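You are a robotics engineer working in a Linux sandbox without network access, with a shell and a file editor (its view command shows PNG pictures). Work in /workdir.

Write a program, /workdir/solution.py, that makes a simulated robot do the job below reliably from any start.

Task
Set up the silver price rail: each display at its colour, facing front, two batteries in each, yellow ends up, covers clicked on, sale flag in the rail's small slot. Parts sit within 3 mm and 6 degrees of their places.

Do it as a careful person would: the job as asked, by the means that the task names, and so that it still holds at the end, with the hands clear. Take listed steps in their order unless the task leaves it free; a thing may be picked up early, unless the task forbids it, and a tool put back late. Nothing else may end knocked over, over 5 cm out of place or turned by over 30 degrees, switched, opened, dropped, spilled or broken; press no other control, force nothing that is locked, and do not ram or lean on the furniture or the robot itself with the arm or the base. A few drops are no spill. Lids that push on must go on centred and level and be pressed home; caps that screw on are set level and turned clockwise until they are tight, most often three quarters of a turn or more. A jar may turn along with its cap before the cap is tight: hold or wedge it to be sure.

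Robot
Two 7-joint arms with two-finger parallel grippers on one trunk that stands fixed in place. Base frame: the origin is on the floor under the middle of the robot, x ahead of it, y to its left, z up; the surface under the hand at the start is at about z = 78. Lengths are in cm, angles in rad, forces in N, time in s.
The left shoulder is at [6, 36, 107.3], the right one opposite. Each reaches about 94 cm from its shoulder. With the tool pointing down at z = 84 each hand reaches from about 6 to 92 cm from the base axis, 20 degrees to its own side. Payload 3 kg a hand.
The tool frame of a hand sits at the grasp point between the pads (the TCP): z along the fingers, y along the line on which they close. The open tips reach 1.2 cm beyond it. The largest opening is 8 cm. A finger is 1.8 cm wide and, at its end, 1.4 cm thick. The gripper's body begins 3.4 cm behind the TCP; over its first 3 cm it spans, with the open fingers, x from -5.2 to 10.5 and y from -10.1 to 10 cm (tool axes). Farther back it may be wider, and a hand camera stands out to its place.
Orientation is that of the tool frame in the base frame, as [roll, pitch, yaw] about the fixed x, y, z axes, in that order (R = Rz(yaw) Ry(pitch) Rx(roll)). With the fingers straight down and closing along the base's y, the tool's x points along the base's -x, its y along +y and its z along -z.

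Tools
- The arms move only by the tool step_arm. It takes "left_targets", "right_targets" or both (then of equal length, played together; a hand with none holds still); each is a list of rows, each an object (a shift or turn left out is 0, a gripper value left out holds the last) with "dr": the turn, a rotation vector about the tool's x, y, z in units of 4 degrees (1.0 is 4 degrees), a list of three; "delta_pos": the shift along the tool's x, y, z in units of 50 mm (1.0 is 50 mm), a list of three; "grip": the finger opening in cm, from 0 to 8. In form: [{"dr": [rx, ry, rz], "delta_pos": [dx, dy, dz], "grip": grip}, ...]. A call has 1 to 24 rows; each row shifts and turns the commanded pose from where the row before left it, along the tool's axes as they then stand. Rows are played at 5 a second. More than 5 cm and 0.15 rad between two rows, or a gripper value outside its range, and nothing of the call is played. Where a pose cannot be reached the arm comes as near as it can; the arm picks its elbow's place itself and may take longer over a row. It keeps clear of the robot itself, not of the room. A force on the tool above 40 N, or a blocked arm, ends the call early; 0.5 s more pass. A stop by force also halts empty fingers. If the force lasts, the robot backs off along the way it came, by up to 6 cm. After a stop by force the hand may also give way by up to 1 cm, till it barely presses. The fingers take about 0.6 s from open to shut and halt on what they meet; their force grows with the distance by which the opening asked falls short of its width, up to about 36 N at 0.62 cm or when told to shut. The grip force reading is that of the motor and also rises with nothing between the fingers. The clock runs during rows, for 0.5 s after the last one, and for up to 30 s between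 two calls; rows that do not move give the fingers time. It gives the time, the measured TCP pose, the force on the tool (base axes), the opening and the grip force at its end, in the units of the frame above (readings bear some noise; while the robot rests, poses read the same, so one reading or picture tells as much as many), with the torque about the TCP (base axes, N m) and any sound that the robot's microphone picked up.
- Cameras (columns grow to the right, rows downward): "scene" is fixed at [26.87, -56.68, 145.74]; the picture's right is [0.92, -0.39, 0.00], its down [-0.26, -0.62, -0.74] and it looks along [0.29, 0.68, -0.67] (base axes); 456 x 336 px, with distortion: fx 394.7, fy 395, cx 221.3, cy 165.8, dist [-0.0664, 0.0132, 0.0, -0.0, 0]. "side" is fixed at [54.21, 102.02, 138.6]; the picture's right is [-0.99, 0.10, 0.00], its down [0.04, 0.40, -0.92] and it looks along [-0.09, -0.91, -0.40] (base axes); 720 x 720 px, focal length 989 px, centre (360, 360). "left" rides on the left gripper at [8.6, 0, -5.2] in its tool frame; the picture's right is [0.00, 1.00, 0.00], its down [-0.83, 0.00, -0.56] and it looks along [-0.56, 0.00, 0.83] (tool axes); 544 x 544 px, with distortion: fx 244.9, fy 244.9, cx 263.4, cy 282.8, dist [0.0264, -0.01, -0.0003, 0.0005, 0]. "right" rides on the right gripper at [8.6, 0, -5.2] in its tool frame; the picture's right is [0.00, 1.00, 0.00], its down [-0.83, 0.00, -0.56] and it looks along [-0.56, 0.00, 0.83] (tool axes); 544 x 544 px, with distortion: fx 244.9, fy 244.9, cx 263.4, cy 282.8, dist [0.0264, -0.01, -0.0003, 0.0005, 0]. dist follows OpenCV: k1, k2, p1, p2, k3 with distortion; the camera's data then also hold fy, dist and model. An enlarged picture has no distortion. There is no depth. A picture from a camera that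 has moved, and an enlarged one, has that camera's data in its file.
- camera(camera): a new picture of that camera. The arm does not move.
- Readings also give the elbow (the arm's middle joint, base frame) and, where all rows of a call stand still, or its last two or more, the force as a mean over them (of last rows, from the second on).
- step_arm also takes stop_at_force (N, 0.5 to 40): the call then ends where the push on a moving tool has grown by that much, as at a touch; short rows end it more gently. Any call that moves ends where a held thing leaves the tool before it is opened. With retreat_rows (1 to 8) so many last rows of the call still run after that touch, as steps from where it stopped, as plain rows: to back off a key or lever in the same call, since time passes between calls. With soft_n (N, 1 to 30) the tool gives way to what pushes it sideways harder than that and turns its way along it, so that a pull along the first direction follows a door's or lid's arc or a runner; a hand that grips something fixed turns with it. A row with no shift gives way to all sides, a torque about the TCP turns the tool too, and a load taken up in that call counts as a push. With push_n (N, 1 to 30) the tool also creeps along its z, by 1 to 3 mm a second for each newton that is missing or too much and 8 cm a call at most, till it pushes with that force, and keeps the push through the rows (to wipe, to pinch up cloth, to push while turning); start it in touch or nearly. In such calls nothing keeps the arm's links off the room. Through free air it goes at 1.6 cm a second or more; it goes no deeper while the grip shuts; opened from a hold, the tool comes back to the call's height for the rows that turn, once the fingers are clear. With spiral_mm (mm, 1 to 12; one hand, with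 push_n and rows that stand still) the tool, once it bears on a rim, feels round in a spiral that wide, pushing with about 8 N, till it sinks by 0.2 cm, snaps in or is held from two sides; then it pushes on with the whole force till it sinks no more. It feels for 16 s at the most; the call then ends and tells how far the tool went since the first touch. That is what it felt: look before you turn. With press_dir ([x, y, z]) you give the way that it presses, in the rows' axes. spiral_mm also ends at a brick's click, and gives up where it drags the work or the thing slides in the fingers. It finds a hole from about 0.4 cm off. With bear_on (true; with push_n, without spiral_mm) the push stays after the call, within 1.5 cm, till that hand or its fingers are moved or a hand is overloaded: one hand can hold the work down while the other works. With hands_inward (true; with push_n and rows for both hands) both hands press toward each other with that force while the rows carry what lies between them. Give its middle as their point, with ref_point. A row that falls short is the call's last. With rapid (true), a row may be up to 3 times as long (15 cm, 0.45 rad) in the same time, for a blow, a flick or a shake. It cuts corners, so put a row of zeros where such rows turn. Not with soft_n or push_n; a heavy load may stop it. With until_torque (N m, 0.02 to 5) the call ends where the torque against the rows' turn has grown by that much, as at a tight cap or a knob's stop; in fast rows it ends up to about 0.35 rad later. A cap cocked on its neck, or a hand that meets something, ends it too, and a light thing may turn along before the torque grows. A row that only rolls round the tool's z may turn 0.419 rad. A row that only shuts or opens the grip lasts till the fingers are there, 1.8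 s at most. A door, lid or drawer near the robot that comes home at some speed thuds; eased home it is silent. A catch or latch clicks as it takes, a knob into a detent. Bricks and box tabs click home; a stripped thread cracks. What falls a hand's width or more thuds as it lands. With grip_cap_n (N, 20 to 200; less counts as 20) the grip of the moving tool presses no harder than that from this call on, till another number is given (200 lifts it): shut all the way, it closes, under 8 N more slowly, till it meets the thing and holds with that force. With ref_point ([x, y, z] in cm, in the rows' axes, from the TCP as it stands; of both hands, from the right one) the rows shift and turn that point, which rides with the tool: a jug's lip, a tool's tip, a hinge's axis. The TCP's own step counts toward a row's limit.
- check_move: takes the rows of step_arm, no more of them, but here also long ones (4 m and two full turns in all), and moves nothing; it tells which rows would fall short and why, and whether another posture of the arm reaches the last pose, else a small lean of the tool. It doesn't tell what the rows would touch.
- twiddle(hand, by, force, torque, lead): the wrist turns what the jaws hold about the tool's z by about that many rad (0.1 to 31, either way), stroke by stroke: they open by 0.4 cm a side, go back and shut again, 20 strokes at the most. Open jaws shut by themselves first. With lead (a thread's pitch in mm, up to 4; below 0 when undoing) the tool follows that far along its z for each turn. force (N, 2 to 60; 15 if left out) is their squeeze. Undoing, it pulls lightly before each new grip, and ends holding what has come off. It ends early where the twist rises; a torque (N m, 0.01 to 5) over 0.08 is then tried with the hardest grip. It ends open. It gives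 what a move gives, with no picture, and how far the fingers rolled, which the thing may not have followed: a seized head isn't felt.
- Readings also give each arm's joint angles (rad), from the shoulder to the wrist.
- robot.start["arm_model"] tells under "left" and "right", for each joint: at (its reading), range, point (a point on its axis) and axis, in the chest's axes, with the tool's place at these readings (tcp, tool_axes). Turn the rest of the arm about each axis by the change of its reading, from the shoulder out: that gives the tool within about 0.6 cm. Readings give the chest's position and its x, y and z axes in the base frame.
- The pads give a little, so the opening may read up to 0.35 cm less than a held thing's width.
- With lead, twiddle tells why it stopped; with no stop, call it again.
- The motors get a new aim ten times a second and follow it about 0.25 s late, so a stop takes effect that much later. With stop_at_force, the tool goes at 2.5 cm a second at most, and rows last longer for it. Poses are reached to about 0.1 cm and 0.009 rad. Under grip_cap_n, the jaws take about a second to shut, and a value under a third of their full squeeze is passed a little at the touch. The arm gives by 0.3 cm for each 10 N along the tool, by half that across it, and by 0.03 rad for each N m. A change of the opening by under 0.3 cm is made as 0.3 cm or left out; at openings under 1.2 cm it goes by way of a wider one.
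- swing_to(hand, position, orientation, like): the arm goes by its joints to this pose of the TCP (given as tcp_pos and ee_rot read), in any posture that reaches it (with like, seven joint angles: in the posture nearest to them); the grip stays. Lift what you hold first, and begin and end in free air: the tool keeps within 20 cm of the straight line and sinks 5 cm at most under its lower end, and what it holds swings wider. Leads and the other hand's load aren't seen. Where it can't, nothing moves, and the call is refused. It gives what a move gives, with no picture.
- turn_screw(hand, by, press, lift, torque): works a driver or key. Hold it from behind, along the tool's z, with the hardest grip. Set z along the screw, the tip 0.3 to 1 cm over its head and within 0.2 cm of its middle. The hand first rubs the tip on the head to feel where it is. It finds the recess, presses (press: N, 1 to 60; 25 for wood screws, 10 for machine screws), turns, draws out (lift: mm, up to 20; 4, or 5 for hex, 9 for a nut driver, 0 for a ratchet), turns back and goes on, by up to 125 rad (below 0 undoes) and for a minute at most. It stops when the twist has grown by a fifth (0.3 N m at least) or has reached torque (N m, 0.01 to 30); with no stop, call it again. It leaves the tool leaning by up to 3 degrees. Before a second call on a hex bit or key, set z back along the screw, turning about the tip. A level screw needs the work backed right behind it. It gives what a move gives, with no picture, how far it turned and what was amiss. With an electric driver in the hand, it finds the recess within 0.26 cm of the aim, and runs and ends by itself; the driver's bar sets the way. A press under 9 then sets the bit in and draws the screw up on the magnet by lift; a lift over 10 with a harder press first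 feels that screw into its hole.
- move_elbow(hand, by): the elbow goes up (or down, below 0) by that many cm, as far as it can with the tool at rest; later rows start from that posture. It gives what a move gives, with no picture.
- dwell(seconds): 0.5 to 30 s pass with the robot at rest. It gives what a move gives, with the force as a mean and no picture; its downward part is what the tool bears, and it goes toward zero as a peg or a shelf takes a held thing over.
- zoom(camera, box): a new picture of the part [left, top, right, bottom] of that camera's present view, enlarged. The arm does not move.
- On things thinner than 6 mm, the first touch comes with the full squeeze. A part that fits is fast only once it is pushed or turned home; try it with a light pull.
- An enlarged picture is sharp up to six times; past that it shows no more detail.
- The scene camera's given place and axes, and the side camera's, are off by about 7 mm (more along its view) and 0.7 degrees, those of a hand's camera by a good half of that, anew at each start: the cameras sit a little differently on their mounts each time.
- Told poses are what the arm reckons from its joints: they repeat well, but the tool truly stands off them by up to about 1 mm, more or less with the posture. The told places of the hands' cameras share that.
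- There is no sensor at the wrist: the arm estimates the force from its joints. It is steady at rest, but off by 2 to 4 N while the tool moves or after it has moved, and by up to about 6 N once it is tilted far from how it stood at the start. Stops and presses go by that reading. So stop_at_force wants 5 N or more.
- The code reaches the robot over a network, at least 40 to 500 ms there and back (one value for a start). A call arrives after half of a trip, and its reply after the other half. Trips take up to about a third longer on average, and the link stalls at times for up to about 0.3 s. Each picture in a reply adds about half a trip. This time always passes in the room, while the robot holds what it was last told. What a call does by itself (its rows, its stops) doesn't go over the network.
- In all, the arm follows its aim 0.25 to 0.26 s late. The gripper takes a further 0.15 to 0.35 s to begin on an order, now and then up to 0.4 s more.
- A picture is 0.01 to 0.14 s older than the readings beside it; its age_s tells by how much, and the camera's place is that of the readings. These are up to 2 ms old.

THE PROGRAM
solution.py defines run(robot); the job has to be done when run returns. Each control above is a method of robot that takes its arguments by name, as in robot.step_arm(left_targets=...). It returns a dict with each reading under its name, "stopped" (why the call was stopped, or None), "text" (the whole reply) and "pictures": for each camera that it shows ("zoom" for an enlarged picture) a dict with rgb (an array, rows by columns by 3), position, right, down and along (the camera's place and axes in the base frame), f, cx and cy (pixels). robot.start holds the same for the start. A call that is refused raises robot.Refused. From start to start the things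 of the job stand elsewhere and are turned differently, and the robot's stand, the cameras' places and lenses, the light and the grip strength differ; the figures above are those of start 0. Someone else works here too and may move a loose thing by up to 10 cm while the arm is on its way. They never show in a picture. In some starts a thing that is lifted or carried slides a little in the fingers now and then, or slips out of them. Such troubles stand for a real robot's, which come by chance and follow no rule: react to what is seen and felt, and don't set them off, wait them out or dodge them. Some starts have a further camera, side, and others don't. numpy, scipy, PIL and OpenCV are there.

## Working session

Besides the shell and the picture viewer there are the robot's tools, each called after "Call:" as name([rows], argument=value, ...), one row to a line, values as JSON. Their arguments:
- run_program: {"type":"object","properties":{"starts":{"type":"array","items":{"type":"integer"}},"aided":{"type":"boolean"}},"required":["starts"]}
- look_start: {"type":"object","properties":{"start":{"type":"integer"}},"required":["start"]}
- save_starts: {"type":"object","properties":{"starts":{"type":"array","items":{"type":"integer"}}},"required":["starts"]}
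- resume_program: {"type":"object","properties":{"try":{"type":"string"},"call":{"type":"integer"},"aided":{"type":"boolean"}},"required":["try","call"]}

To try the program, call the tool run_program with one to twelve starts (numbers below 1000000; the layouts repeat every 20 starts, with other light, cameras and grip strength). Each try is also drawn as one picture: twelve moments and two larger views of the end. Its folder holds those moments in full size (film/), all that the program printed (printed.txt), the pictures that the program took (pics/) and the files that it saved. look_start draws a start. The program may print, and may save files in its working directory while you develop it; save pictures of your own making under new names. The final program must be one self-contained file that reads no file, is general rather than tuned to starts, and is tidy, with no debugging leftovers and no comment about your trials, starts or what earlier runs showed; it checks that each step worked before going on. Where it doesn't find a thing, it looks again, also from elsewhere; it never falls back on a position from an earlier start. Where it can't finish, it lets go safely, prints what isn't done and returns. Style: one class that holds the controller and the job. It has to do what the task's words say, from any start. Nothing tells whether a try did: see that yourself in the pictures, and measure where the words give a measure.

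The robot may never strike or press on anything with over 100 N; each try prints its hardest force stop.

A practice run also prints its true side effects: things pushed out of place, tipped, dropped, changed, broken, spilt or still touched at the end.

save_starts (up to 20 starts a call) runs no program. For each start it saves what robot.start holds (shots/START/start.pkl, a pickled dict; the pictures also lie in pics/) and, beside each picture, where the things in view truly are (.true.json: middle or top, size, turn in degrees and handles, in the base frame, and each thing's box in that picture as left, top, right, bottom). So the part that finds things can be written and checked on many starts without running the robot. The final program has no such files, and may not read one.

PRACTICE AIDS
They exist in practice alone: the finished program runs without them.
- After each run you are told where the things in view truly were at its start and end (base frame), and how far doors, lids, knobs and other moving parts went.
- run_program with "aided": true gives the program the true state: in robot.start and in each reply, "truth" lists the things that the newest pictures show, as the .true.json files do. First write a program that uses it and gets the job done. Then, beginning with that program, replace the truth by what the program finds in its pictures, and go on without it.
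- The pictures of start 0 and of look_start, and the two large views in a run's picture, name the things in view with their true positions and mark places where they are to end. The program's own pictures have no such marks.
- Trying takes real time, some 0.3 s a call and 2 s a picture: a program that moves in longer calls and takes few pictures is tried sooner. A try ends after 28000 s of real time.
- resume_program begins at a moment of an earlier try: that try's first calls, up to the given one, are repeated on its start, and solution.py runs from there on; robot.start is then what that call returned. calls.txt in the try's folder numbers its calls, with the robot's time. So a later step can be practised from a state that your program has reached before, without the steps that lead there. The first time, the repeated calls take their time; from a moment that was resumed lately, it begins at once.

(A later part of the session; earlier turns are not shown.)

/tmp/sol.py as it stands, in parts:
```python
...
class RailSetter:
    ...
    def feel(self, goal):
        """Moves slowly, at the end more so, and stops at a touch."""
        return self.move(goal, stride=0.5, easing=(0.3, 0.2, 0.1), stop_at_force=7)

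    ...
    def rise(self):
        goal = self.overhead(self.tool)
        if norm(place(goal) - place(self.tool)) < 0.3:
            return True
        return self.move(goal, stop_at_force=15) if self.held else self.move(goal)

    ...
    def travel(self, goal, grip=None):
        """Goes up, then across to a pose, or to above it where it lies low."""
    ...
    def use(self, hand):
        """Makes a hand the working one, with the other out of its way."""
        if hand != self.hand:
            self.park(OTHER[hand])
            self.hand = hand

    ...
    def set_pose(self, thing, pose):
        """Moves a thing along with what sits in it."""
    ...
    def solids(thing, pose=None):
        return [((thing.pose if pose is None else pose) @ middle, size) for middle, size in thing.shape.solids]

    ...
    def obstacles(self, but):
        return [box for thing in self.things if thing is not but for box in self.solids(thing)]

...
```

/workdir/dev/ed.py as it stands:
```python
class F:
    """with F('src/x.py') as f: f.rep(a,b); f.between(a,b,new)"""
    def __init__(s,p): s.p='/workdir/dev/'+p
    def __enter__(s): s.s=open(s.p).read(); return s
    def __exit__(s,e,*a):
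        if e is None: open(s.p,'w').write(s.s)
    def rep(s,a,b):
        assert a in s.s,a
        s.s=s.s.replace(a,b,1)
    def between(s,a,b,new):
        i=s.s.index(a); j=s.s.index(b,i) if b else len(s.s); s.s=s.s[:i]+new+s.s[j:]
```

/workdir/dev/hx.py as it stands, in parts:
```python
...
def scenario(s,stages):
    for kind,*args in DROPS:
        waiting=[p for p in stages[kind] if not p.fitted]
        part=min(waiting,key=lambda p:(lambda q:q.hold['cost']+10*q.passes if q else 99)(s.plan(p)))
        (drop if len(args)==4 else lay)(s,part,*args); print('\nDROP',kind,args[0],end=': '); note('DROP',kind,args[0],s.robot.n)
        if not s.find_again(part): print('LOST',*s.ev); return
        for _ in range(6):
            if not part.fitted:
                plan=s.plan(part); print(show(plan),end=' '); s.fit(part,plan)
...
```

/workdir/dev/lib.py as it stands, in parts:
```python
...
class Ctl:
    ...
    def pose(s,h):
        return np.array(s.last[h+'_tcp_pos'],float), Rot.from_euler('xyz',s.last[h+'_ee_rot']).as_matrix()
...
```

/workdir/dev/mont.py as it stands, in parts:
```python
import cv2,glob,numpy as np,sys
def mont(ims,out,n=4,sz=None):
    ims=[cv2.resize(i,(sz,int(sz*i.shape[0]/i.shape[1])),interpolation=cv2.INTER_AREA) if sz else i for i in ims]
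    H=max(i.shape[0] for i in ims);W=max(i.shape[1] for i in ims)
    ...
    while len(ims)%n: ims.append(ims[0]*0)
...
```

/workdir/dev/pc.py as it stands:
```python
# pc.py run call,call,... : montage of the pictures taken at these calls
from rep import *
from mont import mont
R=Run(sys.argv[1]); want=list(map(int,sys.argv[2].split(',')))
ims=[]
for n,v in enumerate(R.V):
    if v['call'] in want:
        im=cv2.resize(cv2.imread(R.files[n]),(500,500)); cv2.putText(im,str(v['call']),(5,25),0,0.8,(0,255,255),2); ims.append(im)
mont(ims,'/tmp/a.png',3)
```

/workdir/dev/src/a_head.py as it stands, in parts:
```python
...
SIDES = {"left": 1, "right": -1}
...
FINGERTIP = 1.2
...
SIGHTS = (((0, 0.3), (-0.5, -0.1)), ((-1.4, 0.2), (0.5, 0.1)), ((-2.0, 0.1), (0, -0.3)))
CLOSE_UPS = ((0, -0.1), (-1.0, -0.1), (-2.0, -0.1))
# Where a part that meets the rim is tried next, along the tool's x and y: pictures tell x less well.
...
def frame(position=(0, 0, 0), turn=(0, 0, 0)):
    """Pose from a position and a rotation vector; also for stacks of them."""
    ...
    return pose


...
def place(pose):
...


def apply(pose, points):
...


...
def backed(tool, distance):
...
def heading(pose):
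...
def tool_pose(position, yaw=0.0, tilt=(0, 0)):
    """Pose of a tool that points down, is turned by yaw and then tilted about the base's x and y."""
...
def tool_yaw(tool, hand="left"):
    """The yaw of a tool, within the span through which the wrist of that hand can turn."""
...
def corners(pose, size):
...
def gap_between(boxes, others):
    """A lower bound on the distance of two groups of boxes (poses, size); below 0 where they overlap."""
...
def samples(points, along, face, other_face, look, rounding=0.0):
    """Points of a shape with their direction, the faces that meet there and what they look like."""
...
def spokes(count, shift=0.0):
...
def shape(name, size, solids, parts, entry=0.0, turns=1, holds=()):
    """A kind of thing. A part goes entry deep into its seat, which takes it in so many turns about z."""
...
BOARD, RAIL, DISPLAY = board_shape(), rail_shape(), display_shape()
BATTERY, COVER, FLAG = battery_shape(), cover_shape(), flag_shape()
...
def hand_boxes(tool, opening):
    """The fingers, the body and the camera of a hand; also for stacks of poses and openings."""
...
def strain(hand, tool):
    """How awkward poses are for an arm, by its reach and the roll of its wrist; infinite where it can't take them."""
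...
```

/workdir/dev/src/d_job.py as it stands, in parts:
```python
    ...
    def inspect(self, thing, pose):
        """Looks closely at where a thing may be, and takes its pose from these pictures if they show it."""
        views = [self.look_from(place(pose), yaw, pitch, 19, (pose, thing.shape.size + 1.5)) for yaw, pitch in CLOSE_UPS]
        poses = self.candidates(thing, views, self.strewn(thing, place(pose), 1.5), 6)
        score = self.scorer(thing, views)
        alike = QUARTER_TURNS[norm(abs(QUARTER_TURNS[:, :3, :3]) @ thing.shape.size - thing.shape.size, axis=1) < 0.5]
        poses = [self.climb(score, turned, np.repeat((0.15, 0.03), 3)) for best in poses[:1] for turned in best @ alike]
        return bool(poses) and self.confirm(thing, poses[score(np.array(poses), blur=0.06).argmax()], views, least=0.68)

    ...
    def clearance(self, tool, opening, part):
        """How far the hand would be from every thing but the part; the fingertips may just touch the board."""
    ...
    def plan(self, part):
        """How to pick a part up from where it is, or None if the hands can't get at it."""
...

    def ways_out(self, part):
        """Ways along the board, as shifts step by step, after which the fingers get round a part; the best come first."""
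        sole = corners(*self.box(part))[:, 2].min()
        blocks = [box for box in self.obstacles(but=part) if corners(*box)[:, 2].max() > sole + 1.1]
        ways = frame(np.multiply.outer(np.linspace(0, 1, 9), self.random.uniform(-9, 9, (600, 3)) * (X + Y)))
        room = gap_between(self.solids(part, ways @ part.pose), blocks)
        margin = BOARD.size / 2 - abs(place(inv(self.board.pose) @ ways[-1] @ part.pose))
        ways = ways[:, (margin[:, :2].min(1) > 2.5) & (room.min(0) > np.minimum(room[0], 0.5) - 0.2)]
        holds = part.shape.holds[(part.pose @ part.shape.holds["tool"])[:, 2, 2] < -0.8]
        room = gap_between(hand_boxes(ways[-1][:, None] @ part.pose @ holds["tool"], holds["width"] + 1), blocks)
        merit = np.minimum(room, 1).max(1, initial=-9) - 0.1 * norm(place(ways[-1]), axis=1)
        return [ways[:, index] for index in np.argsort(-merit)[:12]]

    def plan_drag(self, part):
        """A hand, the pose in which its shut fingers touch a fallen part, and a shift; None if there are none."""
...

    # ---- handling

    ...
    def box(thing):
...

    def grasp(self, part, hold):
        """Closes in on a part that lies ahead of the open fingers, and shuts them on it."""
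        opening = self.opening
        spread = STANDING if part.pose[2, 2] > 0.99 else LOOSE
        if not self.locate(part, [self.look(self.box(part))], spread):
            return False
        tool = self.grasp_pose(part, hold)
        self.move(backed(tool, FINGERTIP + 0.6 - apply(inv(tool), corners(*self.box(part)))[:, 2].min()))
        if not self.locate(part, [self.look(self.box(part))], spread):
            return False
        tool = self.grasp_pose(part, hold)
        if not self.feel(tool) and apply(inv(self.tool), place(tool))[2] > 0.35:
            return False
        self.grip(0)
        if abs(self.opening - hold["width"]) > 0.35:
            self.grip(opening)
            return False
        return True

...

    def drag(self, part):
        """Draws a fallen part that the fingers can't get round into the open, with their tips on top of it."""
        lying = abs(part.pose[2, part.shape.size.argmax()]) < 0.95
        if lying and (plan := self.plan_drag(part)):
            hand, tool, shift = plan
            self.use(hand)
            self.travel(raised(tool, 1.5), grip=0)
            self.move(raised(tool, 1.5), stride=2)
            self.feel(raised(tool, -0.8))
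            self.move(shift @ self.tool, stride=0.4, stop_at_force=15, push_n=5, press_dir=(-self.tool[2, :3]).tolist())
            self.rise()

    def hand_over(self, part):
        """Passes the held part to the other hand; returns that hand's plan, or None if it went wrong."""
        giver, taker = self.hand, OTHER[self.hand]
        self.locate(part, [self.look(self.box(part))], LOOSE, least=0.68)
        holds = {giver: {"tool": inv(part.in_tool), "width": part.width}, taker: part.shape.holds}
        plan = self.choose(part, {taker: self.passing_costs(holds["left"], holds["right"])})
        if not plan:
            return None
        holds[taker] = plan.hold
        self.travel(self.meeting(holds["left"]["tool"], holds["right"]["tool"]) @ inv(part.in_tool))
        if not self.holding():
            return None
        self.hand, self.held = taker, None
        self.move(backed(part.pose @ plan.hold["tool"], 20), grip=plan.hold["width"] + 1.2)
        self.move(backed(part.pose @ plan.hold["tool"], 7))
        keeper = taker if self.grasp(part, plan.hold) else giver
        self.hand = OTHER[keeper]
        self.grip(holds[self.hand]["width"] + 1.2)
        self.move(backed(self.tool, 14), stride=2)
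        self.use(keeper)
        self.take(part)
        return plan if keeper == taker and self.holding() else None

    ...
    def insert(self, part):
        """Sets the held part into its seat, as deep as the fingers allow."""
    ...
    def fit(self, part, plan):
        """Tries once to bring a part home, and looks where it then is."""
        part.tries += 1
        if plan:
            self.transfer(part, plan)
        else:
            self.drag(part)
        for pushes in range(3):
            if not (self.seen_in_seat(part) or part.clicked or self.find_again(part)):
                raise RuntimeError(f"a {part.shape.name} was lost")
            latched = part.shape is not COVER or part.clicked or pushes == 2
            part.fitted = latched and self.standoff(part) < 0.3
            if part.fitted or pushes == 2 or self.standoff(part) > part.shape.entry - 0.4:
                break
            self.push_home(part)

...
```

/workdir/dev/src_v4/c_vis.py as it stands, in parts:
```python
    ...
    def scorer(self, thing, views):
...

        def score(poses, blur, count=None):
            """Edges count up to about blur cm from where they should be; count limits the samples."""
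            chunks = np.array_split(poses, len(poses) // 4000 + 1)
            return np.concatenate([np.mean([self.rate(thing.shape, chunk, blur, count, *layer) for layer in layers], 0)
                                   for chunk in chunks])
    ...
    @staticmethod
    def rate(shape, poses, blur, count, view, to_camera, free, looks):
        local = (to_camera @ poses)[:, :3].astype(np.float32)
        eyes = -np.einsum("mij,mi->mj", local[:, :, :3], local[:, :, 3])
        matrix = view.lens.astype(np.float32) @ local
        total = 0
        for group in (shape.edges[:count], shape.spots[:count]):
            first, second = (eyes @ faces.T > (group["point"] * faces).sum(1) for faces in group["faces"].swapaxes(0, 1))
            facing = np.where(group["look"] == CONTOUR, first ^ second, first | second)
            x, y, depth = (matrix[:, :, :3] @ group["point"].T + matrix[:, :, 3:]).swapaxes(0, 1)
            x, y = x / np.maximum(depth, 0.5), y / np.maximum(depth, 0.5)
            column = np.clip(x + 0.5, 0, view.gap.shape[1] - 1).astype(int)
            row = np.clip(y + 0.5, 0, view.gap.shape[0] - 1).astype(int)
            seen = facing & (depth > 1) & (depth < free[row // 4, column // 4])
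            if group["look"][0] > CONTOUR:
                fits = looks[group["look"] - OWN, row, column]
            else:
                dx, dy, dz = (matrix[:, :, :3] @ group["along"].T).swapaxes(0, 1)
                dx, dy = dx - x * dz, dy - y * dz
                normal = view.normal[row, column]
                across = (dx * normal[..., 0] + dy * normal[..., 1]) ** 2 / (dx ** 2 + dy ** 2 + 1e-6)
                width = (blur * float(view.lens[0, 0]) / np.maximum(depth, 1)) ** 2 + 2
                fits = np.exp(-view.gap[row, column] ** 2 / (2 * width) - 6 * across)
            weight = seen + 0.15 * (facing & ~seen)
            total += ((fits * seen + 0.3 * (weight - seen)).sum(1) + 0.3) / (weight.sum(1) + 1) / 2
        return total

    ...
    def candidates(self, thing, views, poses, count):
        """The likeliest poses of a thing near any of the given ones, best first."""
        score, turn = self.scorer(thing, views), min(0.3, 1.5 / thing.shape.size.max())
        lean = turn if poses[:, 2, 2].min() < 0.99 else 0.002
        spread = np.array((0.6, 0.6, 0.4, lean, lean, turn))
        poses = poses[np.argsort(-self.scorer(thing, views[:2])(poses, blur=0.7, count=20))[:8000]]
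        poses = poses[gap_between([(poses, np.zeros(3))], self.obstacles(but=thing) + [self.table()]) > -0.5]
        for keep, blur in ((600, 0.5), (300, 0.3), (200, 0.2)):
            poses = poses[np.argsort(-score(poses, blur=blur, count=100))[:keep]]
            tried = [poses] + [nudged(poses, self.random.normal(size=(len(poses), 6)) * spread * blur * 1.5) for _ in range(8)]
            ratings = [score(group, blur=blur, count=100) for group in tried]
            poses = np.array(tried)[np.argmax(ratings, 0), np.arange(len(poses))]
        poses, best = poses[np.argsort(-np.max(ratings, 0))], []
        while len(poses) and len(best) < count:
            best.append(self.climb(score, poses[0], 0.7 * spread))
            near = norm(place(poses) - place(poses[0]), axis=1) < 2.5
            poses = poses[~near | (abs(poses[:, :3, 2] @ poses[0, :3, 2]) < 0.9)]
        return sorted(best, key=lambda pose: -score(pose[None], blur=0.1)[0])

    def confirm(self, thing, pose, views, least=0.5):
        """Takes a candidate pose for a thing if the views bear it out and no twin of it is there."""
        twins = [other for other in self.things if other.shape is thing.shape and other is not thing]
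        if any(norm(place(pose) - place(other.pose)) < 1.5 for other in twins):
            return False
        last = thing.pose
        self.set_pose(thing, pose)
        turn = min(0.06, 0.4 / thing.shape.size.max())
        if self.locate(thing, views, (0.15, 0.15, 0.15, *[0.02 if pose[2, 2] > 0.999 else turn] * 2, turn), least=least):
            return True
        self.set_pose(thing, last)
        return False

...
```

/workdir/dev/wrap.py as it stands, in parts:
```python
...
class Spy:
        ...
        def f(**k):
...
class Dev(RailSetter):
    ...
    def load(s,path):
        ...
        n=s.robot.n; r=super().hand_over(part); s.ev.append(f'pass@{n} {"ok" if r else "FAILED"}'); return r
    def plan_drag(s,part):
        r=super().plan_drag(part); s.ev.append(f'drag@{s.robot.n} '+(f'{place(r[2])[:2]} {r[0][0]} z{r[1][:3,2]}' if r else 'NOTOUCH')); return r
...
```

Call:
resume_program(try="021_start3", call=238, aided=true)

```text
start 3: the program ran to its end; ended at 1386 s after 439 calls; force stops 0; side effects: none; picture: runs/043_start3/film.png
truly, at the start (base frame, cm): price display middle [48.5, 4.1, 82.0], turned -90.0 degrees; battery middle [48.0, -16.0, 81.9], turned -90.0 degrees; battery middle [48.0, -20.5, 81.9], turned -90.0 degrees; price display middle [48.5, -7.3, 82.0], turned -90.0 degrees; battery middle [48.0, -25.0, 81.9], turned -90.0 degrees; battery middle [43.0, -16.0, 81.9], turned -90.0 degrees; price display middle [48.5, 15.5, 82.0], turned -90.0 degrees; battery middle [43.0, -20.5, 81.9], turned -90.0 degrees; battery middle [43.0, -25.0, 81.9], turned -90.0 degrees; sale flag middle [56.8, -23.5, 83.6], turned -90.0 degrees; battery cover middle [44.1, 1.8, 80.4], turned 104.0 degrees; battery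 cover middle [44.2, -9.9, 80.4], turned 87.0 degrees; battery cover middle [42.5, 15.5, 80.4], turned -90.0 degrees; spray bottle trigger middle [84.8, 2.0, 100.5], turned to -0.0 degrees (shut 0.0, open 20.0); delivery note middle [69.4, -20.0, 78.0], turned -95.0 degrees; crumpled paper middle [68.1, -5.6, 79.6]
truly, at the end (base frame, cm): price display middle [57.5, 13.5, 84.4], turned -90.0 degrees; battery middle [57.5, 11.4, 86.6], turned -90.0 degrees; battery middle [57.4, 1.5, 86.6], turned -90.0 degrees; price display middle [57.5, 3.5, 84.4], turned -90.0 degrees; battery middle [57.4, -8.5, 86.6], turned -89.0 degrees; battery middle [57.5, 15.4, 86.6], turned -90.0 degrees; price display middle [57.4, -6.5, 84.4], turned -90.0 degrees; battery middle [57.4, 5.6, 86.6], turned -90.0 degrees; battery middle [57.4, -4.5, 86.6], turned -90.0 degrees; sale flag middle [56.9, -23.5, 83.6], turned -90.0 degrees; battery cover middle [57.5, 3.5, 88.2], turned -90.0 degrees; battery cover middle [53.9, -5.6, 80.5], turned -90.0 degrees; battery cover middle [52.8, 13.3, 80.4], turned 88.0 degrees
truly, parts that move: spray bottle trigger turns from 0 (shut) to 20 (open) degrees: -0 at the start, -0 to -0 on the way, -0 at the end; right bench drawer slides from 0 (shut) to 380 (open) mm: 0 at the start, 0 to 0 on the way, 0 at the end
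.46] up0.01 e[ 0.05  0.   -0.04 -0.31 89.5  90.  ]; None cL0 not yet NOPLAN drag@70 [-8.69 -1.88] l z[ 0.3   0.   -0.96] refind cover@75 True [53.97 -5.52 80.41] up1.00 e[ 0.17 -0.02 -0.09  0.13  1.21 90.  ]; None cL0 not yet NOPLAN drag@86 [-8.77 -1.03] l z[ 0.3   0.   -0.96] refind cover@91 True [53.93 -5.53 80.45] up0.01 e[ 0.03  0.07 -0.05  0.36 89.52 90.  ]; None cL0 not yet NOPLAN drag@102 [-8.62 -1.64] l z[ 0.3   0.   -0.96] refind cover@107 True [53.95 -5.59 80.42] up0.01 e[ 0.05  0.01 -0.08 -0.25 89.44 90.  ]; 
DROP 2 (-8, 5): None cR0 not yet refind cover@129 True [49.37  5.39 80.3 ] up1.00 e[ 0.07 -0.01 -0.1  -0.11  1.02  0.  ] NOPLAN drag@139 [-4.15  0.6 ] l z[ 0.  0. -1.] swing_to@202 refind cover@144 True [48.44  5.49 80.5 ] up0.61 e[ 0.04  0.09 -0.   -2.97 52.38 50.  ]; None cL0 not yet NOPLAN drag@222 [ 0.21 -0.23] l z[ 0.  0. -1.] refind cover@229 True [48.44  5.41 80.47] up0.57 e[ 0.04  0.01 -0.03 -2.94 55.29 53.  ]; None cL0 not yet NOPLAN drag@239 [-5.68 -2.65] l z[ 0.  0. -1.] refind cover@244 True [47.73  5.19 80.46] up1.00 e[ 0.13  0.09 -0.04  0.44  1.82 90.  ]; None cL0 not yet NOPLAN drag@254 [-3.05  0.73] l z[ 0.  0. -1.] refind cover@259 True [45.11  5.25 80.29] up-1.00 e[  0.11   0.05  -0.11  22.45 179.53 180.  ]; l passes 1 at [ 0.    3.   -0.75] way [0. 0. 1.] cl [1. 0. 0.] c 3.0 cR1 pass@286 ok; 
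DROP 2 (-5, 12): None cL0 not yet swing_to@333 refind cover@329 True [52.69 13.56 80.34] up1.00 e[ 0.09  0.06 -0.06 -0.26  0.74  0.  ] NOPLAN drag@343 [-7.45  0.41] l z[ 0.3   0.   -0.96] refind cover@348 True [52.73 13.58 80.37] up1.00 e[ 0.03  0.08 -0.03 -0.27  0.74  0.  ]; None cL0 not yet NOPLAN drag@358 [-7.57 -0.7 ] l z[ 0.3   0.   -0.96] refind cover@363 True [52.74 13.52 80.28] up1.00 e[ 0.04  0.02 -0.12 -0.34  1.01  0.  ]; None cL0 not yet NOPLAN drag@373 [-7.6   0.16] l z[ 0.3   0.   -0.96] swing_to@380 refind cover@378 True [52.77 13.53 80.31] up1.00 e[ 0.07  0.03 -0.09 -0.4   0.87  0.  ]; None cL0 not yet NOPLAN drag@390 [-7.62 -1.74] l z[ 0.3   0.   -0.96] refind cover@395 True [52.83 13.52 80.32] up1.00 e[ 0.13  0.02 -0.08  0.51  0.88  0.  ]; None cL0 not yet NOPLAN drag@405 [-7.68 -1.92] l z[ 0.3   0.   -0.96] refind cover@410 True [52.89 13.35 80.33] up1.00 e[ 0.09  0.05 -0.07  0.54  0.72  0.  ]; None cL0 not yet NOPLAN drag@420 [-7.77 -1.42] l z[ 0.3   0.   -0.96] swing_to@429 refind cover@425 True [52.9  13.37 80.31] up1.00 e[ 0.1   0.07 -0.09  0.45  0.76  0.  ]; The price rail is set up.
real 2162 cpu 277 pics 147
```

```bash
cd /workdir/runs/043_start3; grep -A7 "^FIT cover.*None" log.txt | grep "step\|FIT" | cut -c1-200 | sed -n '1,22p;44,76p'
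```

```text
FIT cover [53.77 -4.82 80.4 ] call 22 None
  step 23 l 10 [51.05, -4.76, 91.62] F [1.2, -0.6, 0.0] w 0.0 q [ 0.7  0.3  0.   2.1 -0.4  0.5 -2. ]  
  step 24 l 4 [53.47, -4.9, 84.13] F [-1.3, -0.5, 1.1] w 0.0 q [ 0.8  0.5 -0.   2.1 -0.5  0.4 -2. ]  
  step 25 l 8 [53.45, -4.86, 83.06] F [0.4, 1.5, 1.2] w 0.0 q [ 0.8  0.5 -0.   2.1 -0.5  0.4 -2. ] ft hand): the force on the tool changed by as much 
  step 26 l 24 [47.88, -8.02, 80.69] F [1.9, 0.2, 0.0] w 0.0 q [ 0.9  0.6 -0.1  2.1 -0.6  0.3 -1.8] eft hand): the force on the tool changed by as muc 
  step 27 l 3 [44.41, -7.96, 91.61] F [-0.1, 0.0, -2.0] w 0.0 q [ 0.9  0.3  0.   2.2 -0.5  0.5 -1.8]  
  step 28 l 24 [56.09, -5.2, 100.74] F [0.2, -0.1, -0.8] w 0.0 q [ 0.9  0.5 -0.3  1.5  0.3  1.3  0.2]  
  step 29 l 3 [57.54, -4.83, 101.89] F [-0.5, -0.2, -1.5] w 0.0 q [ 0.8  0.6 -0.3  1.4  0.3  1.5  0.5]  
FIT cover [53.97 -5.42 80.46] call 38 None
  step 39 l 10 [51.23, -5.44, 91.63] F [1.4, -0.4, -1.0] w 0.0 q [ 0.7  0.3  0.1  2.1 -0.5  0.5 -2. ]  
  step 40 l 4 [53.68, -5.45, 84.15] F [0.1, -0.5, 0.2] w 0.0 q [ 0.7  0.5  0.   2.  -0.5  0.4 -1.9]  
  step 41 l 8 [53.56, -5.44, 83.07] F [1.1, -0.6, 0.8] w 0.0 q [ 0.7  0.5 -0.   2.  -0.6  0.4 -1.9] ft hand): the force on the tool changed by as much 
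  step 42 l 23 [47.9, -6.36, 80.46] F [1.4, 0.2, -0.1] w 0.0 q [ 0.8  0.5 -0.1  2.1 -0.7  0.3 -1.7] eft hand): the force on the tool changed by as muc 
  step 43 l 3 [44.29, -6.29, 91.66] F [0.9, 0.1, -0.6] w 0.0 q [ 0.8  0.2  0.1  2.3 -0.5  0.5 -1.8]  
  step 44 l 24 [56.29, -5.56, 100.78] F [0.1, -0.5, -1.9] w 0.0 q [ 0.8  0.5 -0.2  1.5  0.2  1.3  0.2]  
  step 45 l 3 [57.79, -5.47, 101.9] F [1.0, -0.1, -1.5] w 0.0 q [ 0.8  0.6 -0.2  1.4  0.3  1.5  0.5]  
FIT cover [53.94 -5.41 80.39] call 54 None
  step 55 l 10 [51.22, -5.37, 91.63] F [1.0, -0.3, 0.0] w 0.0 q [ 0.6  0.3  0.1  2.1 -0.5  0.5 -2. ]  
  step 56 l 4 [53.51, -5.44, 84.0] F [-0.4, -0.4, 0.4] w 0.0 q [ 0.7  0.5  0.1  2.  -0.6  0.4 -1.9]  
  step 57 l 8 [53.56, -5.4, 83.07] F [-0.2, 0.2, 0.3] w 0.0 q [ 0.7  0.5  0.   2.  -0.6  0.4 -1.9] ft hand): the force on the tool changed by as much 
  step 58 l 23 [47.84, -6.63, 80.58] F [2.9, -0.9, -0.5] w 0.0 q [ 0.8  0.5 -0.   2.1 -0.7  0.3 -1.7] eft hand): the force on the tool changed by as muc 
  step 59 l 3 [44.26, -6.69, 91.66] F [0.8, -0.5, -1.0] w 0.0 q [ 0.7  0.2  0.1  2.2 -0.6  0.5 -1.8]  
  step 105 l 8 [53.56, -5.58, 83.04] F [0.1, 0.7, 2.5] w 0.0 q [ 0.5  0.6  0.2  2.  -0.8  0.4 -1.8] ft hand): the force on the tool changed by as much 
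  step 106 l 22 [47.02, -6.92, 80.85] F [-0.5, -0.5, 0.4] w 0.0 q [ 0.6  0.5  0.2  2.1 -0.9  0.4 -1.6] eft hand): the force on the tool changed by as muc 
  step 107 l 3 [43.68, -6.87, 91.52] F [0.8, 0.7, -1.7] w 0.0 q [ 0.5  0.2  0.3  2.2 -0.6  0.5 -1.8]  
  step 108 l 24 [56.04, -5.71, 100.87] F [1.6, 0.9, -2.0] w 0.0 q [0.6 0.5 0.1 1.5 0.1 1.3 0.3]  
  step 109 l 3 [57.64, -5.62, 101.94] F [1.3, -1.1, -2.5] w 0.0 q [0.6 0.6 0.1 1.4 0.1 1.5 0.6]  
FIT cover [49.37  5.39 80.3 ] call 139 None
  step 140 l 17 [49.37, 5.34, 91.4] F [1.5, -0.8, 1.0] w 0.0 q [ 0.6  0.2 -0.   2.3  0.   0.7  0.6]  
  step 141 l 4 [49.41, 5.38, 84.0] F [0.7, 0.6, 0.2] w 0.0 q [ 0.6  0.3 -0.   2.3  0.   0.5  0.6]  
  step 142 l 8 [49.34, 5.39, 82.64] F [1.3, 0.6, 0.8] w 0.0 q [ 0.6  0.4 -0.   2.3  0.   0.5  0.6] ft hand): the force on the tool changed by as much 
  step 143 l 11 [45.15, 5.89, 81.78] F [1.8, -0.1, 0.0] w 0.0 q [ 0.7  0.3  0.   2.4 -0.   0.4  0.7]  
  step 144 l 3 [45.12, 6.01, 91.45] F [0.8, -0.2, -2.3] w 0.0 q [0.6 0.1 0.  2.4 0.  0.6 0.7]  
  step 145 l 4 [53.05, 5.29, 102.0] F [0.2, -0.6, -1.4] w 0.0 q [ 0.5  0.2 -0.   1.9  0.2  1.3  0.5]  
  step 147 l 6 [44.77, 7.87, 101.54] F [1.5, -1.1, -0.3] w 0.0 q [ 0.6 -0.2  0.   2.5 -0.   0.8  0.1]  
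FIT cover [48.44  5.49 80.5 ] call 222 None
  step 223 r 3 [48.5, 5.5, 101.97] F [-0.9, 1.3, -1.8] w 0.0 q [-0.2  0.3  1.   2.  -0.2  1.  -1.1]  
  step 224 r 17 [36.1, -46.04, 110.24] F [0.8, 2.2, -1.2] w 0.0 q [-0.8 -0.8  0.4  2.7  0.3  1.3 -0.6]  
  step 225 l 12 [48.32, 5.45, 91.22] F [0.3, 0.4, -0.1] w 0.0 q [ 0.2  0.2  0.4  2.3 -0.1  0.7  0.7]  
  step 226 l 4 [48.39, 5.56, 84.56] F [1.0, -0.6, 0.9] w 0.0 q [ 0.3  0.3  0.3  2.3 -0.2  0.5  0.8]  
  step 227 l 8 [48.54, 5.51, 83.39] F [1.4, -0.4, 2.4] w 0.0 q [ 0.3  0.4  0.3  2.3 -0.2  0.5  0.8] ft hand): the force on the tool changed by as much 
  step 228 l 1 [48.81, 5.36, 83.36] F [1.4, 3.1, 3.3] w 0.0 q [ 0.3  0.4  0.3  2.3 -0.2  0.5  0.8]  
  step 229 l 3 [48.61, 5.23, 91.33] F [0.1, 0.0, -1.6] w 0.0 q [ 0.3  0.2  0.4  2.3 -0.1  0.7  0.7]  
FIT cover [48.44  5.41 80.47] call 239 None
  step 240 l 17 [48.44, 5.37, 91.38] F [1.6, 0.0, 1.0] w 0.0 q [ 0.2  0.2  0.4  2.3 -0.1  0.7  0.7]  
  step 241 l 4 [48.47, 5.4, 84.58] F [1.0, 0.7, 0.9] w 0.0 q [ 0.2  0.3  0.4  2.3 -0.2  0.5  0.8]  
  step 242 l 8 [48.51, 5.4, 83.38] F [0.8, -0.4, 1.3] w 0.0 q [ 0.3  0.4  0.3  2.3 -0.3  0.5  0.8] ft hand): the force on the tool changed by as much 
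  step 243 l 16 [42.65, 2.72, 81.68] F [1.7, -0.1, -0.4] w 0.0 q [ 0.4  0.4  0.3  2.4 -0.3  0.4  1. ]  
  step 244 l 3 [42.64, 2.73, 91.42] F [2.6, -0.9, -1.5] w 0.0 q [ 0.3  0.1  0.5  2.4 -0.1  0.6  0.8]  
  step 245 l 4 [52.14, 5.31, 101.93] F [1.1, -0.7, -1.6] w 0.0 q [0.2 0.2 0.4 1.9 0.1 1.3 0.5]  
  step 247 l 6 [43.8, 7.89, 101.59] F [2.3, -0.5, -0.8] w 0.0 q [ 0.2 -0.2  0.4  2.5  0.1  0.8  0.1]  
FIT cover [47.73  5.19 80.46] call 254 None
  step 255 l 17 [47.71, 5.2, 91.33] F [1.3, -0.5, 0.2] w 0.0 q [ 0.2  0.2  0.4  2.3 -0.1  0.7  0.7]  
  step 256 l 4 [47.69, 5.1, 84.19] F [1.0, 0.4, -0.5] w 0.0 q [ 0.2  0.3  0.4  2.3 -0.3  0.5  0.8]  
  step 257 l 8 [47.64, 5.2, 82.83] F [1.1, -0.2, 0.3] w 0.0 q [ 0.2  0.4  0.4  2.3 -0.3  0.5  0.8] ft hand): the force on the tool changed by as much 
```

```bash
cd /workdir/dev; python3 pc.py 043_start3 81,83,85,150,152,154,250,252,254
```

```text
(no output)
```

View /tmp/a.png

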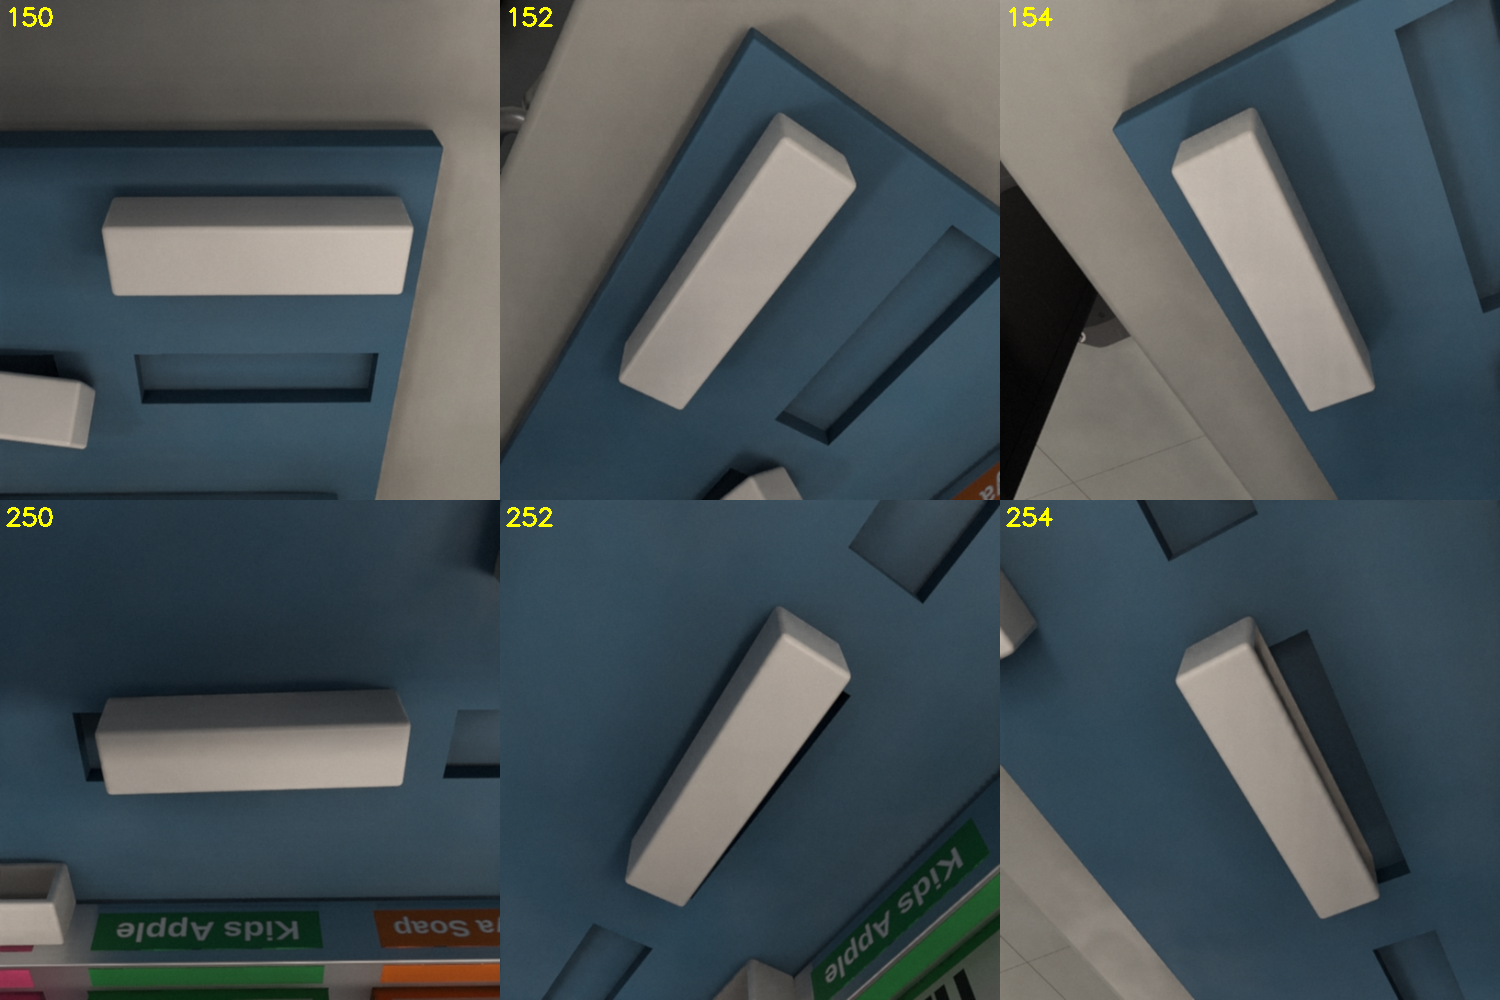

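```bash
cd /workdir/dev
cat > /tmp/e.py <<'E'
import sys; sys.path.insert(0,'/workdir/dev')
from ed import F
with F('src/a_head.py') as f:
    f.rep("CLOSE_UPS = ((0, -0.1), (-1.0, -0.1), (-2.0, -0.1))","CLOSE_UPS = ((1.1, -0.1), (0, -0.1), (-1.4, -0.1), (-2.8, -0.1))")
with F('src/c_vis.py') as f:
    f.rep('''        def score(poses, blur, count=None):
            """Edges count up to about blur cm from where they should be; count limits the samples."""
''','''        def score(poses, blur, count=None, doubt=1):
            """Edges count up to about blur cm off; count limits the samples; doubt favours poses that show more."""
''')
    f.rep("self.rate(thing.shape, chunk, blur, count, *layer)","self.rate(thing.shape, chunk, blur, count, doubt, *layer)")
    f.rep("def rate(shape, poses, blur, count, view,","def rate(shape, poses, blur, count, doubt, view,")
    f.rep(".sum(1) + 0.3) / (weight.sum(1) + 1) / 2",".sum(1) + 0.3 * doubt) / (weight.sum(1) + doubt) / 2")
    f.between("    def confirm(self","        last = thing.pose",'''    def taken(self, thing, pose):
        """Tells whether a pose is that of a known twin of a thing."""
        return any(other.shape is thing.shape and other is not thing and norm(place(pose) - place(other.pose)) < 1
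                   for other in self.things)

    def confirm(self, thing, pose, views, least=0.5):
        """Takes a candidate pose for a thing if the views bear it out."""
        if self.taken(thing, pose):
            return False
''')
    f.rep("        return sorted(best, key=lambda pose: -score(pose[None], blur=0.1)[0])","""        return sorted((pose for pose in best if not self.taken(thing, pose)),
                      key=lambda pose: -score(pose[None], blur=0.1)[0])""")
with F('src/d_job.py') as f:
    f.rep("score(np.array(poses), blur=0.06).argmax()","score(np.array(poses), blur=0.06, doubt=200).argmax()")
    f.between("    def ways_out(self, part):","    # ---- handling",'''    def shift_costs(self, part, shifts):
        """For each of some ever longer shifts along the board, how little room it leaves to take a part."""
        poses, sole = shifts @ part.pose, corners(*self.box(part))[:, 2].min()
        blocks = [box for box in self.obstacles(but=part) if corners(*box)[:, 2].max() > sole + 1.1]
        room = gap_between(self.solids(part, poses), blocks)
        margin = (BOARD.size / 2 - abs(place(inv(self.board.pose) @ poses)))[:, :2].min(1)
        passable = np.minimum.accumulate((room > min(room[0], 0.5) - 0.3) & (margin > min(margin[0] - 0.3, 2)))
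        holds = part.shape.holds[(part.pose @ part.shape.holds["tool"])[:, 2, 2] < -0.8]
        room = gap_between(hand_boxes(poses[:, None] @ holds["tool"], holds["width"] + 1), blocks).max(1, initial=-3)
        return np.where(passable, 0.15 * norm(place(shifts), axis=1) - 3 * np.clip(room, -3, 0.8), np.inf)

    def plan_shove(self, part):
        """A hand, the pose of its shut fingers beside a part and the shift that frees the part; or None."""
        length, options = part.pose[:3, part.shape.size.argmax()], []
        foot = np.r_[place(part.pose)[:2], corners(*self.box(part))[:, 2].min() + 0.6]
        for index, way in enumerate(spokes(8, np.arctan2(length[1], length[0]) * 4 / np.pi)):
            choices = product(np.arange(1.5, 8, 0.4), heading(self.rail.pose) + np.arange(8) * np.pi / 4,
                              (0, -0.3, 0.3, -0.45, 0.45))
            tools = np.array([backed(tool_pose(foot - way * distance + Z * abs(pitch), yaw) @ frame(turn=Y * pitch), FINGERTIP)
                              for distance, yaw, pitch in choices])
            tools = tools[abs(gap_between(hand_boxes(tools, 0), self.solids(part)) - 0.5) < 0.25]
            shifts = frame(np.outer(np.arange(25), way))
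            free = np.minimum.accumulate(self.clearance(shifts[:, None] @ tools, 0, part) > 0.15)
            costs = self.shift_costs(part, shifts)[:, None] + 20 * (1 + tools[:, 2, 2]) + 2 * (index % 2)
            for hand in SIDES:
                total = np.where(free, costs + strain(hand, tools) + 2 * self.random.random(), np.inf)
                options += [(total[step, tool], hand, tools[tool], frame(way * (step + 0.5)))
                            for step, tool in np.argwhere(total < np.inf) if step]
        return min(options, key=lambda option: option[0])[1:] if options else None

''')
    f.between("    def drag(self, part):","    def hand_over",'''    def shove(self, part):
        """Pushes a fallen part that the fingers can't get round into the open."""
        lying = abs(part.pose[2, part.shape.size.argmax()]) < 0.95
        if lying and (plan := self.plan_shove(part)):
            hand, tool, shift = plan
            self.use(hand)
            self.travel(tool, grip=0)
            self.feel(backed(tool, 3))
            if self.feel(tool):
                self.feel(shift @ tool)
                self.set_pose(part, frame(place(self.tool) - place(tool)) @ part.pose)
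            self.rise()

''')
    f.rep("self.drag(part)","self.shove(part)")
with F('wrap.py') as f:
    f.between("    def plan_drag(s,part):","    def grasp(",'''    def plan_shove(s,part):
        r=super().plan_shove(part); s.ev.append(f'shove@{s.robot.n} '+(f'{place(r[2])[:2]} {r[0][0]} z{r[1][:3,2]}' if r else 'NOWAY')); return r
''')
E
python3 /tmp/e.py
cat > p5.py <<'E'
# shove plans for covers
from p1 import *
c=load('../runs/021_start3/state_238.pkl')
part=[t for t in c.things if t.shape is COVER][1]
z=place(c.board.pose)[2]-0.2
for x in (-3.7,-5,-6.5,-8,-10.5):
  for y,yaw in ((-7,0),(2,0.05),(11,0.3)):
        p=apply(c.rail.pose,(x,y,0)); p[2]=z+1
        part.pose=frame(p,Z*yaw)
        if gap_between(c.solids(part),c.obstacles(part))<-0.1: continue
        if c.plan(part): print(x,y,'plan'); continue
        t=time.time(); r=c.plan_shove(part)
        print(x,y,yaw,r and (r[0],apply(inv(c.rail.pose),place(r[1])),round(tool_yaw(r[1],r[0]),2),r[1][:3,2],place(r[2])),'%.1f s'%(time.time()-t),flush=True)
E
python3 p5.py
```

```text
-3.7 -7 0 ('left', array([-4.04, -1.1 ,  0.58]), np.float64(-3.14), array([ 0.3 ,  0.  , -0.96]), array([ -0. , -10.5,   0. ])) 1.7 s
-3.7 2 0.05 ('right', array([-4.52,  8.29,  0.67]), np.float64(3.14), array([ 0.43,  0.  , -0.9 ]), array([ 0.07, -1.5 ,  0.  ])) 1.7 s
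-5 -7 0 ('right', array([-5.34, -1.1 ,  0.58]), np.float64(0.0), array([ 0.3 ,  0.  , -0.96]), array([-0. , -5.5,  0. ])) 1.7 s
-5 2 0.05 ('left', array([-5.22, -4.29,  0.66]), np.float64(0.0), array([ 0.43,  0.  , -0.9 ]), array([-0.77, 15.48,  0.  ])) 1.8 s
-5 11 0.3 ('left', array([-6.84, 17.02,  0.34]), np.float64(0.0), array([ 0.,  0., -1.]), array([ 0.44, -1.43,  0.  ])) 1.9 s
-6.5 -7 0 ('right', array([ -6.87, -13.3 ,   0.58]), np.float64(0.0), array([ 0.3 ,  0.  , -0.96]), array([ 0. , 24.5,  0. ])) 1.8 s
-6.5 2 0.05 ('left', array([-6.56, -4.29,  0.58]), np.float64(0.0), array([ 0.3 ,  0.  , -0.96]), array([-0.77, 15.48,  0.  ])) 1.8 s
-6.5 11 0.3 ('right', array([-4.71,  3.45,  0.67]), np.float64(0.0), array([ 0.43,  0.  , -0.9 ]), array([-1.92,  6.21,  0.  ])) 2.0 s
-8 -7 0 ('left', array([ -8.02, -12.9 ,   0.33]), np.float64(0.0), array([ 0.,  0., -1.]), array([ 0. , 24.5,  0. ])) 1.8 s
-8 2 0.05 ('left', array([-5.47, -0.62,  0.58]), np.float64(0.0), array([ 0.3 ,  0.  , -0.96]), array([-4.82,  4.36,  0.  ])) 1.9 s
-8 11 0.3 ('left', array([-6.51,  4.98,  0.58]), np.float64(0.0), array([ 0.3 ,  0.  , -0.96]), array([-1.63,  5.25,  0.  ])) 1.9 s
-10.5 -7 0 ('right', array([-10.48,  -1.1 ,   0.34]), np.float64(0.0), array([ 0.,  0., -1.]), array([-0. , -1.5,  0. ])) 1.7 s
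-10.5 2 0.05 ('left', array([-7.8 ,  2.13,  0.34]), np.float64(0.0), array([ 0.,  0., -1.]), array([-2.5 , -0.12,  0.  ])) 1.8 s
-10.5 11 0.3 ('left', array([-12.33,   7.56,   0.34]), np.float64(0.0), array([ 0.,  0., -1.]), array([3.5 , 6.63, 0.  ])) 1.9 s
```

```bash
cd /workdir/dev; cat > /tmp/e.py <<'E'
import sys; sys.path.insert(0,'/workdir/dev')
from ed import F
with F('src/d_job.py') as f:
    f.rep("0.15 * norm(place(shifts), axis=1) - 3 * np.clip(room, -3, 0.8), np.inf)","0.15 * norm(place(shifts), axis=1) - 2 * np.clip(room, -3, 1) + 9 * (room < 0.2), np.inf)")
    f.between("    def plan_shove(self, part):","    # ---- handling",'''    def beside(self, part, way):
        """Poses of the shut fingers, upright or leaning, from which they push a part along a way."""
        foot = np.r_[place(part.pose)[:2], corners(*self.box(part))[:, 2].min() + 0.6]
        tips = frame([foot - way * distance + np.cross(Z, way) * aside
                      for distance, aside in product(np.arange(1.5, 8, 0.3), (0, -0.6, 0.6))])
        turns = [backed(tool_pose(Z * abs(pitch), heading(self.rail.pose) + yaw) @ frame(turn=Y * pitch), FINGERTIP)
                 for yaw, pitch in product(np.arange(8) * np.pi / 4, (0, -0.3, 0.3, -0.45, 0.45))]
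        tools = (tips[:, None] @ np.array(turns)).reshape(-1, 4, 4)
        return tools[abs(gap_between(hand_boxes(tools, 0), self.solids(part)) - 0.5) < 0.16]

    def plan_shove(self, part):
        """A hand, the pose of its shut fingers beside a part and the shift that frees the part; or None."""
        length, options = part.pose[:3, part.shape.size.argmax()], []
        for index, way in enumerate(spokes(8, np.arctan2(length[1], length[0]) * 4 / np.pi)):
            tools, shifts = self.beside(part, way), frame(np.outer(np.arange(25), way))
            free = np.minimum.accumulate(self.clearance(shifts[:, None] @ tools, 0, part) > 0.15)
            aside = abs((place(backed(tools, -FINGERTIP)) - place(part.pose)) @ np.cross(Z, way))
            costs = self.shift_costs(part, shifts)[:, None] + 20 * (1 + tools[:, 2, 2]) + 2 * aside + 3 * (index % 2)
            for hand in SIDES:
                total = np.where(free, costs + strain(hand, tools) + 2 * self.random.random(), np.inf)
                options += [(total[step, tool], hand, tools[tool], frame(way * (step + 0.5)))
                            for step, tool in np.argwhere(total < np.inf) if step > 1]
        return min(options, key=lambda option: option[0])[1:] if options else None

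''')
E
python3 /tmp/e.py; python3 p5.py;  cat h.py > hx.py; echo "DROPS=[(2,(-6,-6),1.57,(0,0),83.0),(2,(-8,5),1.5,(0,0),83.5),(2,(-5,10),1.8,(0,0),83.5)]" >> hx.py; sed -i 's/range(6)/range(4)/' hx.py h.py;  ./mk.sh dev /workdir/runs/021_start3/state_238.pkl hx.py
```

```text
-3.7 -7 0 ('left', array([-4.04, -1.  ,  0.58]), np.float64(-3.14), array([ 0.3 ,  0.  , -0.96]), array([ -0. , -10.5,   0. ])) 3.4 s
-3.7 2 0.05 ('right', array([-5.12,  8.26,  0.67]), np.float64(0.0), array([ 0.43,  0.  , -0.9 ]), array([ 0.12, -2.5 ,  0.  ])) 3.5 s
-5 -7 0 ('right', array([-5.34, -1.  ,  0.58]), np.float64(0.0), array([ 0.3 ,  0.  , -0.96]), array([-0. , -5.5,  0. ])) 3.6 s
-5 2 0.05 ('left', array([-5.66, -4.32,  0.58]), np.float64(0.0), array([ 0.3 ,  0.  , -0.96]), array([-0.77, 15.48,  0.  ])) 3.6 s
-5 11 0.3 None 3.6 s
-6.5 -7 0 ('left', array([-7.08, -0.7 ,  0.33]), np.float64(0.0), array([ 0.,  0., -1.]), array([-0. , -3.5,  0. ])) 3.4 s
-6.5 2 0.05 ('left', array([-6.8 , -4.32,  0.33]), np.float64(0.0), array([ 0.,  0., -1.]), array([-0.77, 15.48,  0.  ])) 3.4 s
-6.5 11 0.3 ('right', array([-5.58,  4.8 ,  0.58]), np.float64(0.0), array([ 0.3 ,  0.  , -0.96]), array([-1.92,  6.21,  0.  ])) 3.5 s
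-8 -7 0 ('left', array([ -8.02, -13.  ,   0.33]), np.float64(0.0), array([ 0.,  0., -1.]), array([0. , 3.5, 0. ])) 3.6 s
-8 2 0.05 ('left', array([-5.36,  2.14,  0.58]), np.float64(0.0), array([ 0.3 ,  0.  , -0.96]), array([-5.49, -0.27,  0.  ])) 3.5 s
-8 11 0.3 ('left', array([-6.73,  4.8 ,  0.34]), np.float64(0.0), array([ 0.,  0., -1.]), array([-1.63,  5.25,  0.  ])) 3.6 s
-10.5 -7 0 ('right', array([-10.48,  -1.  ,   0.34]), np.float64(0.0), array([ 0.,  0., -1.]), array([-0. , -2.5,  0. ])) 3.6 s
-10.5 2 0.05 ('left', array([-7.8 ,  2.13,  0.34]), np.float64(0.0), array([ 0.,  0., -1.]), array([-2.5 , -0.12,  0.  ])) 3.6 s
-10.5 11 0.3 ('left', array([-12.33,   7.56,   0.34]), np.float64(0.0), array([ 0.,  0., -1.]), array([3.5 , 6.63, 0.  ])) 3.6 s
```

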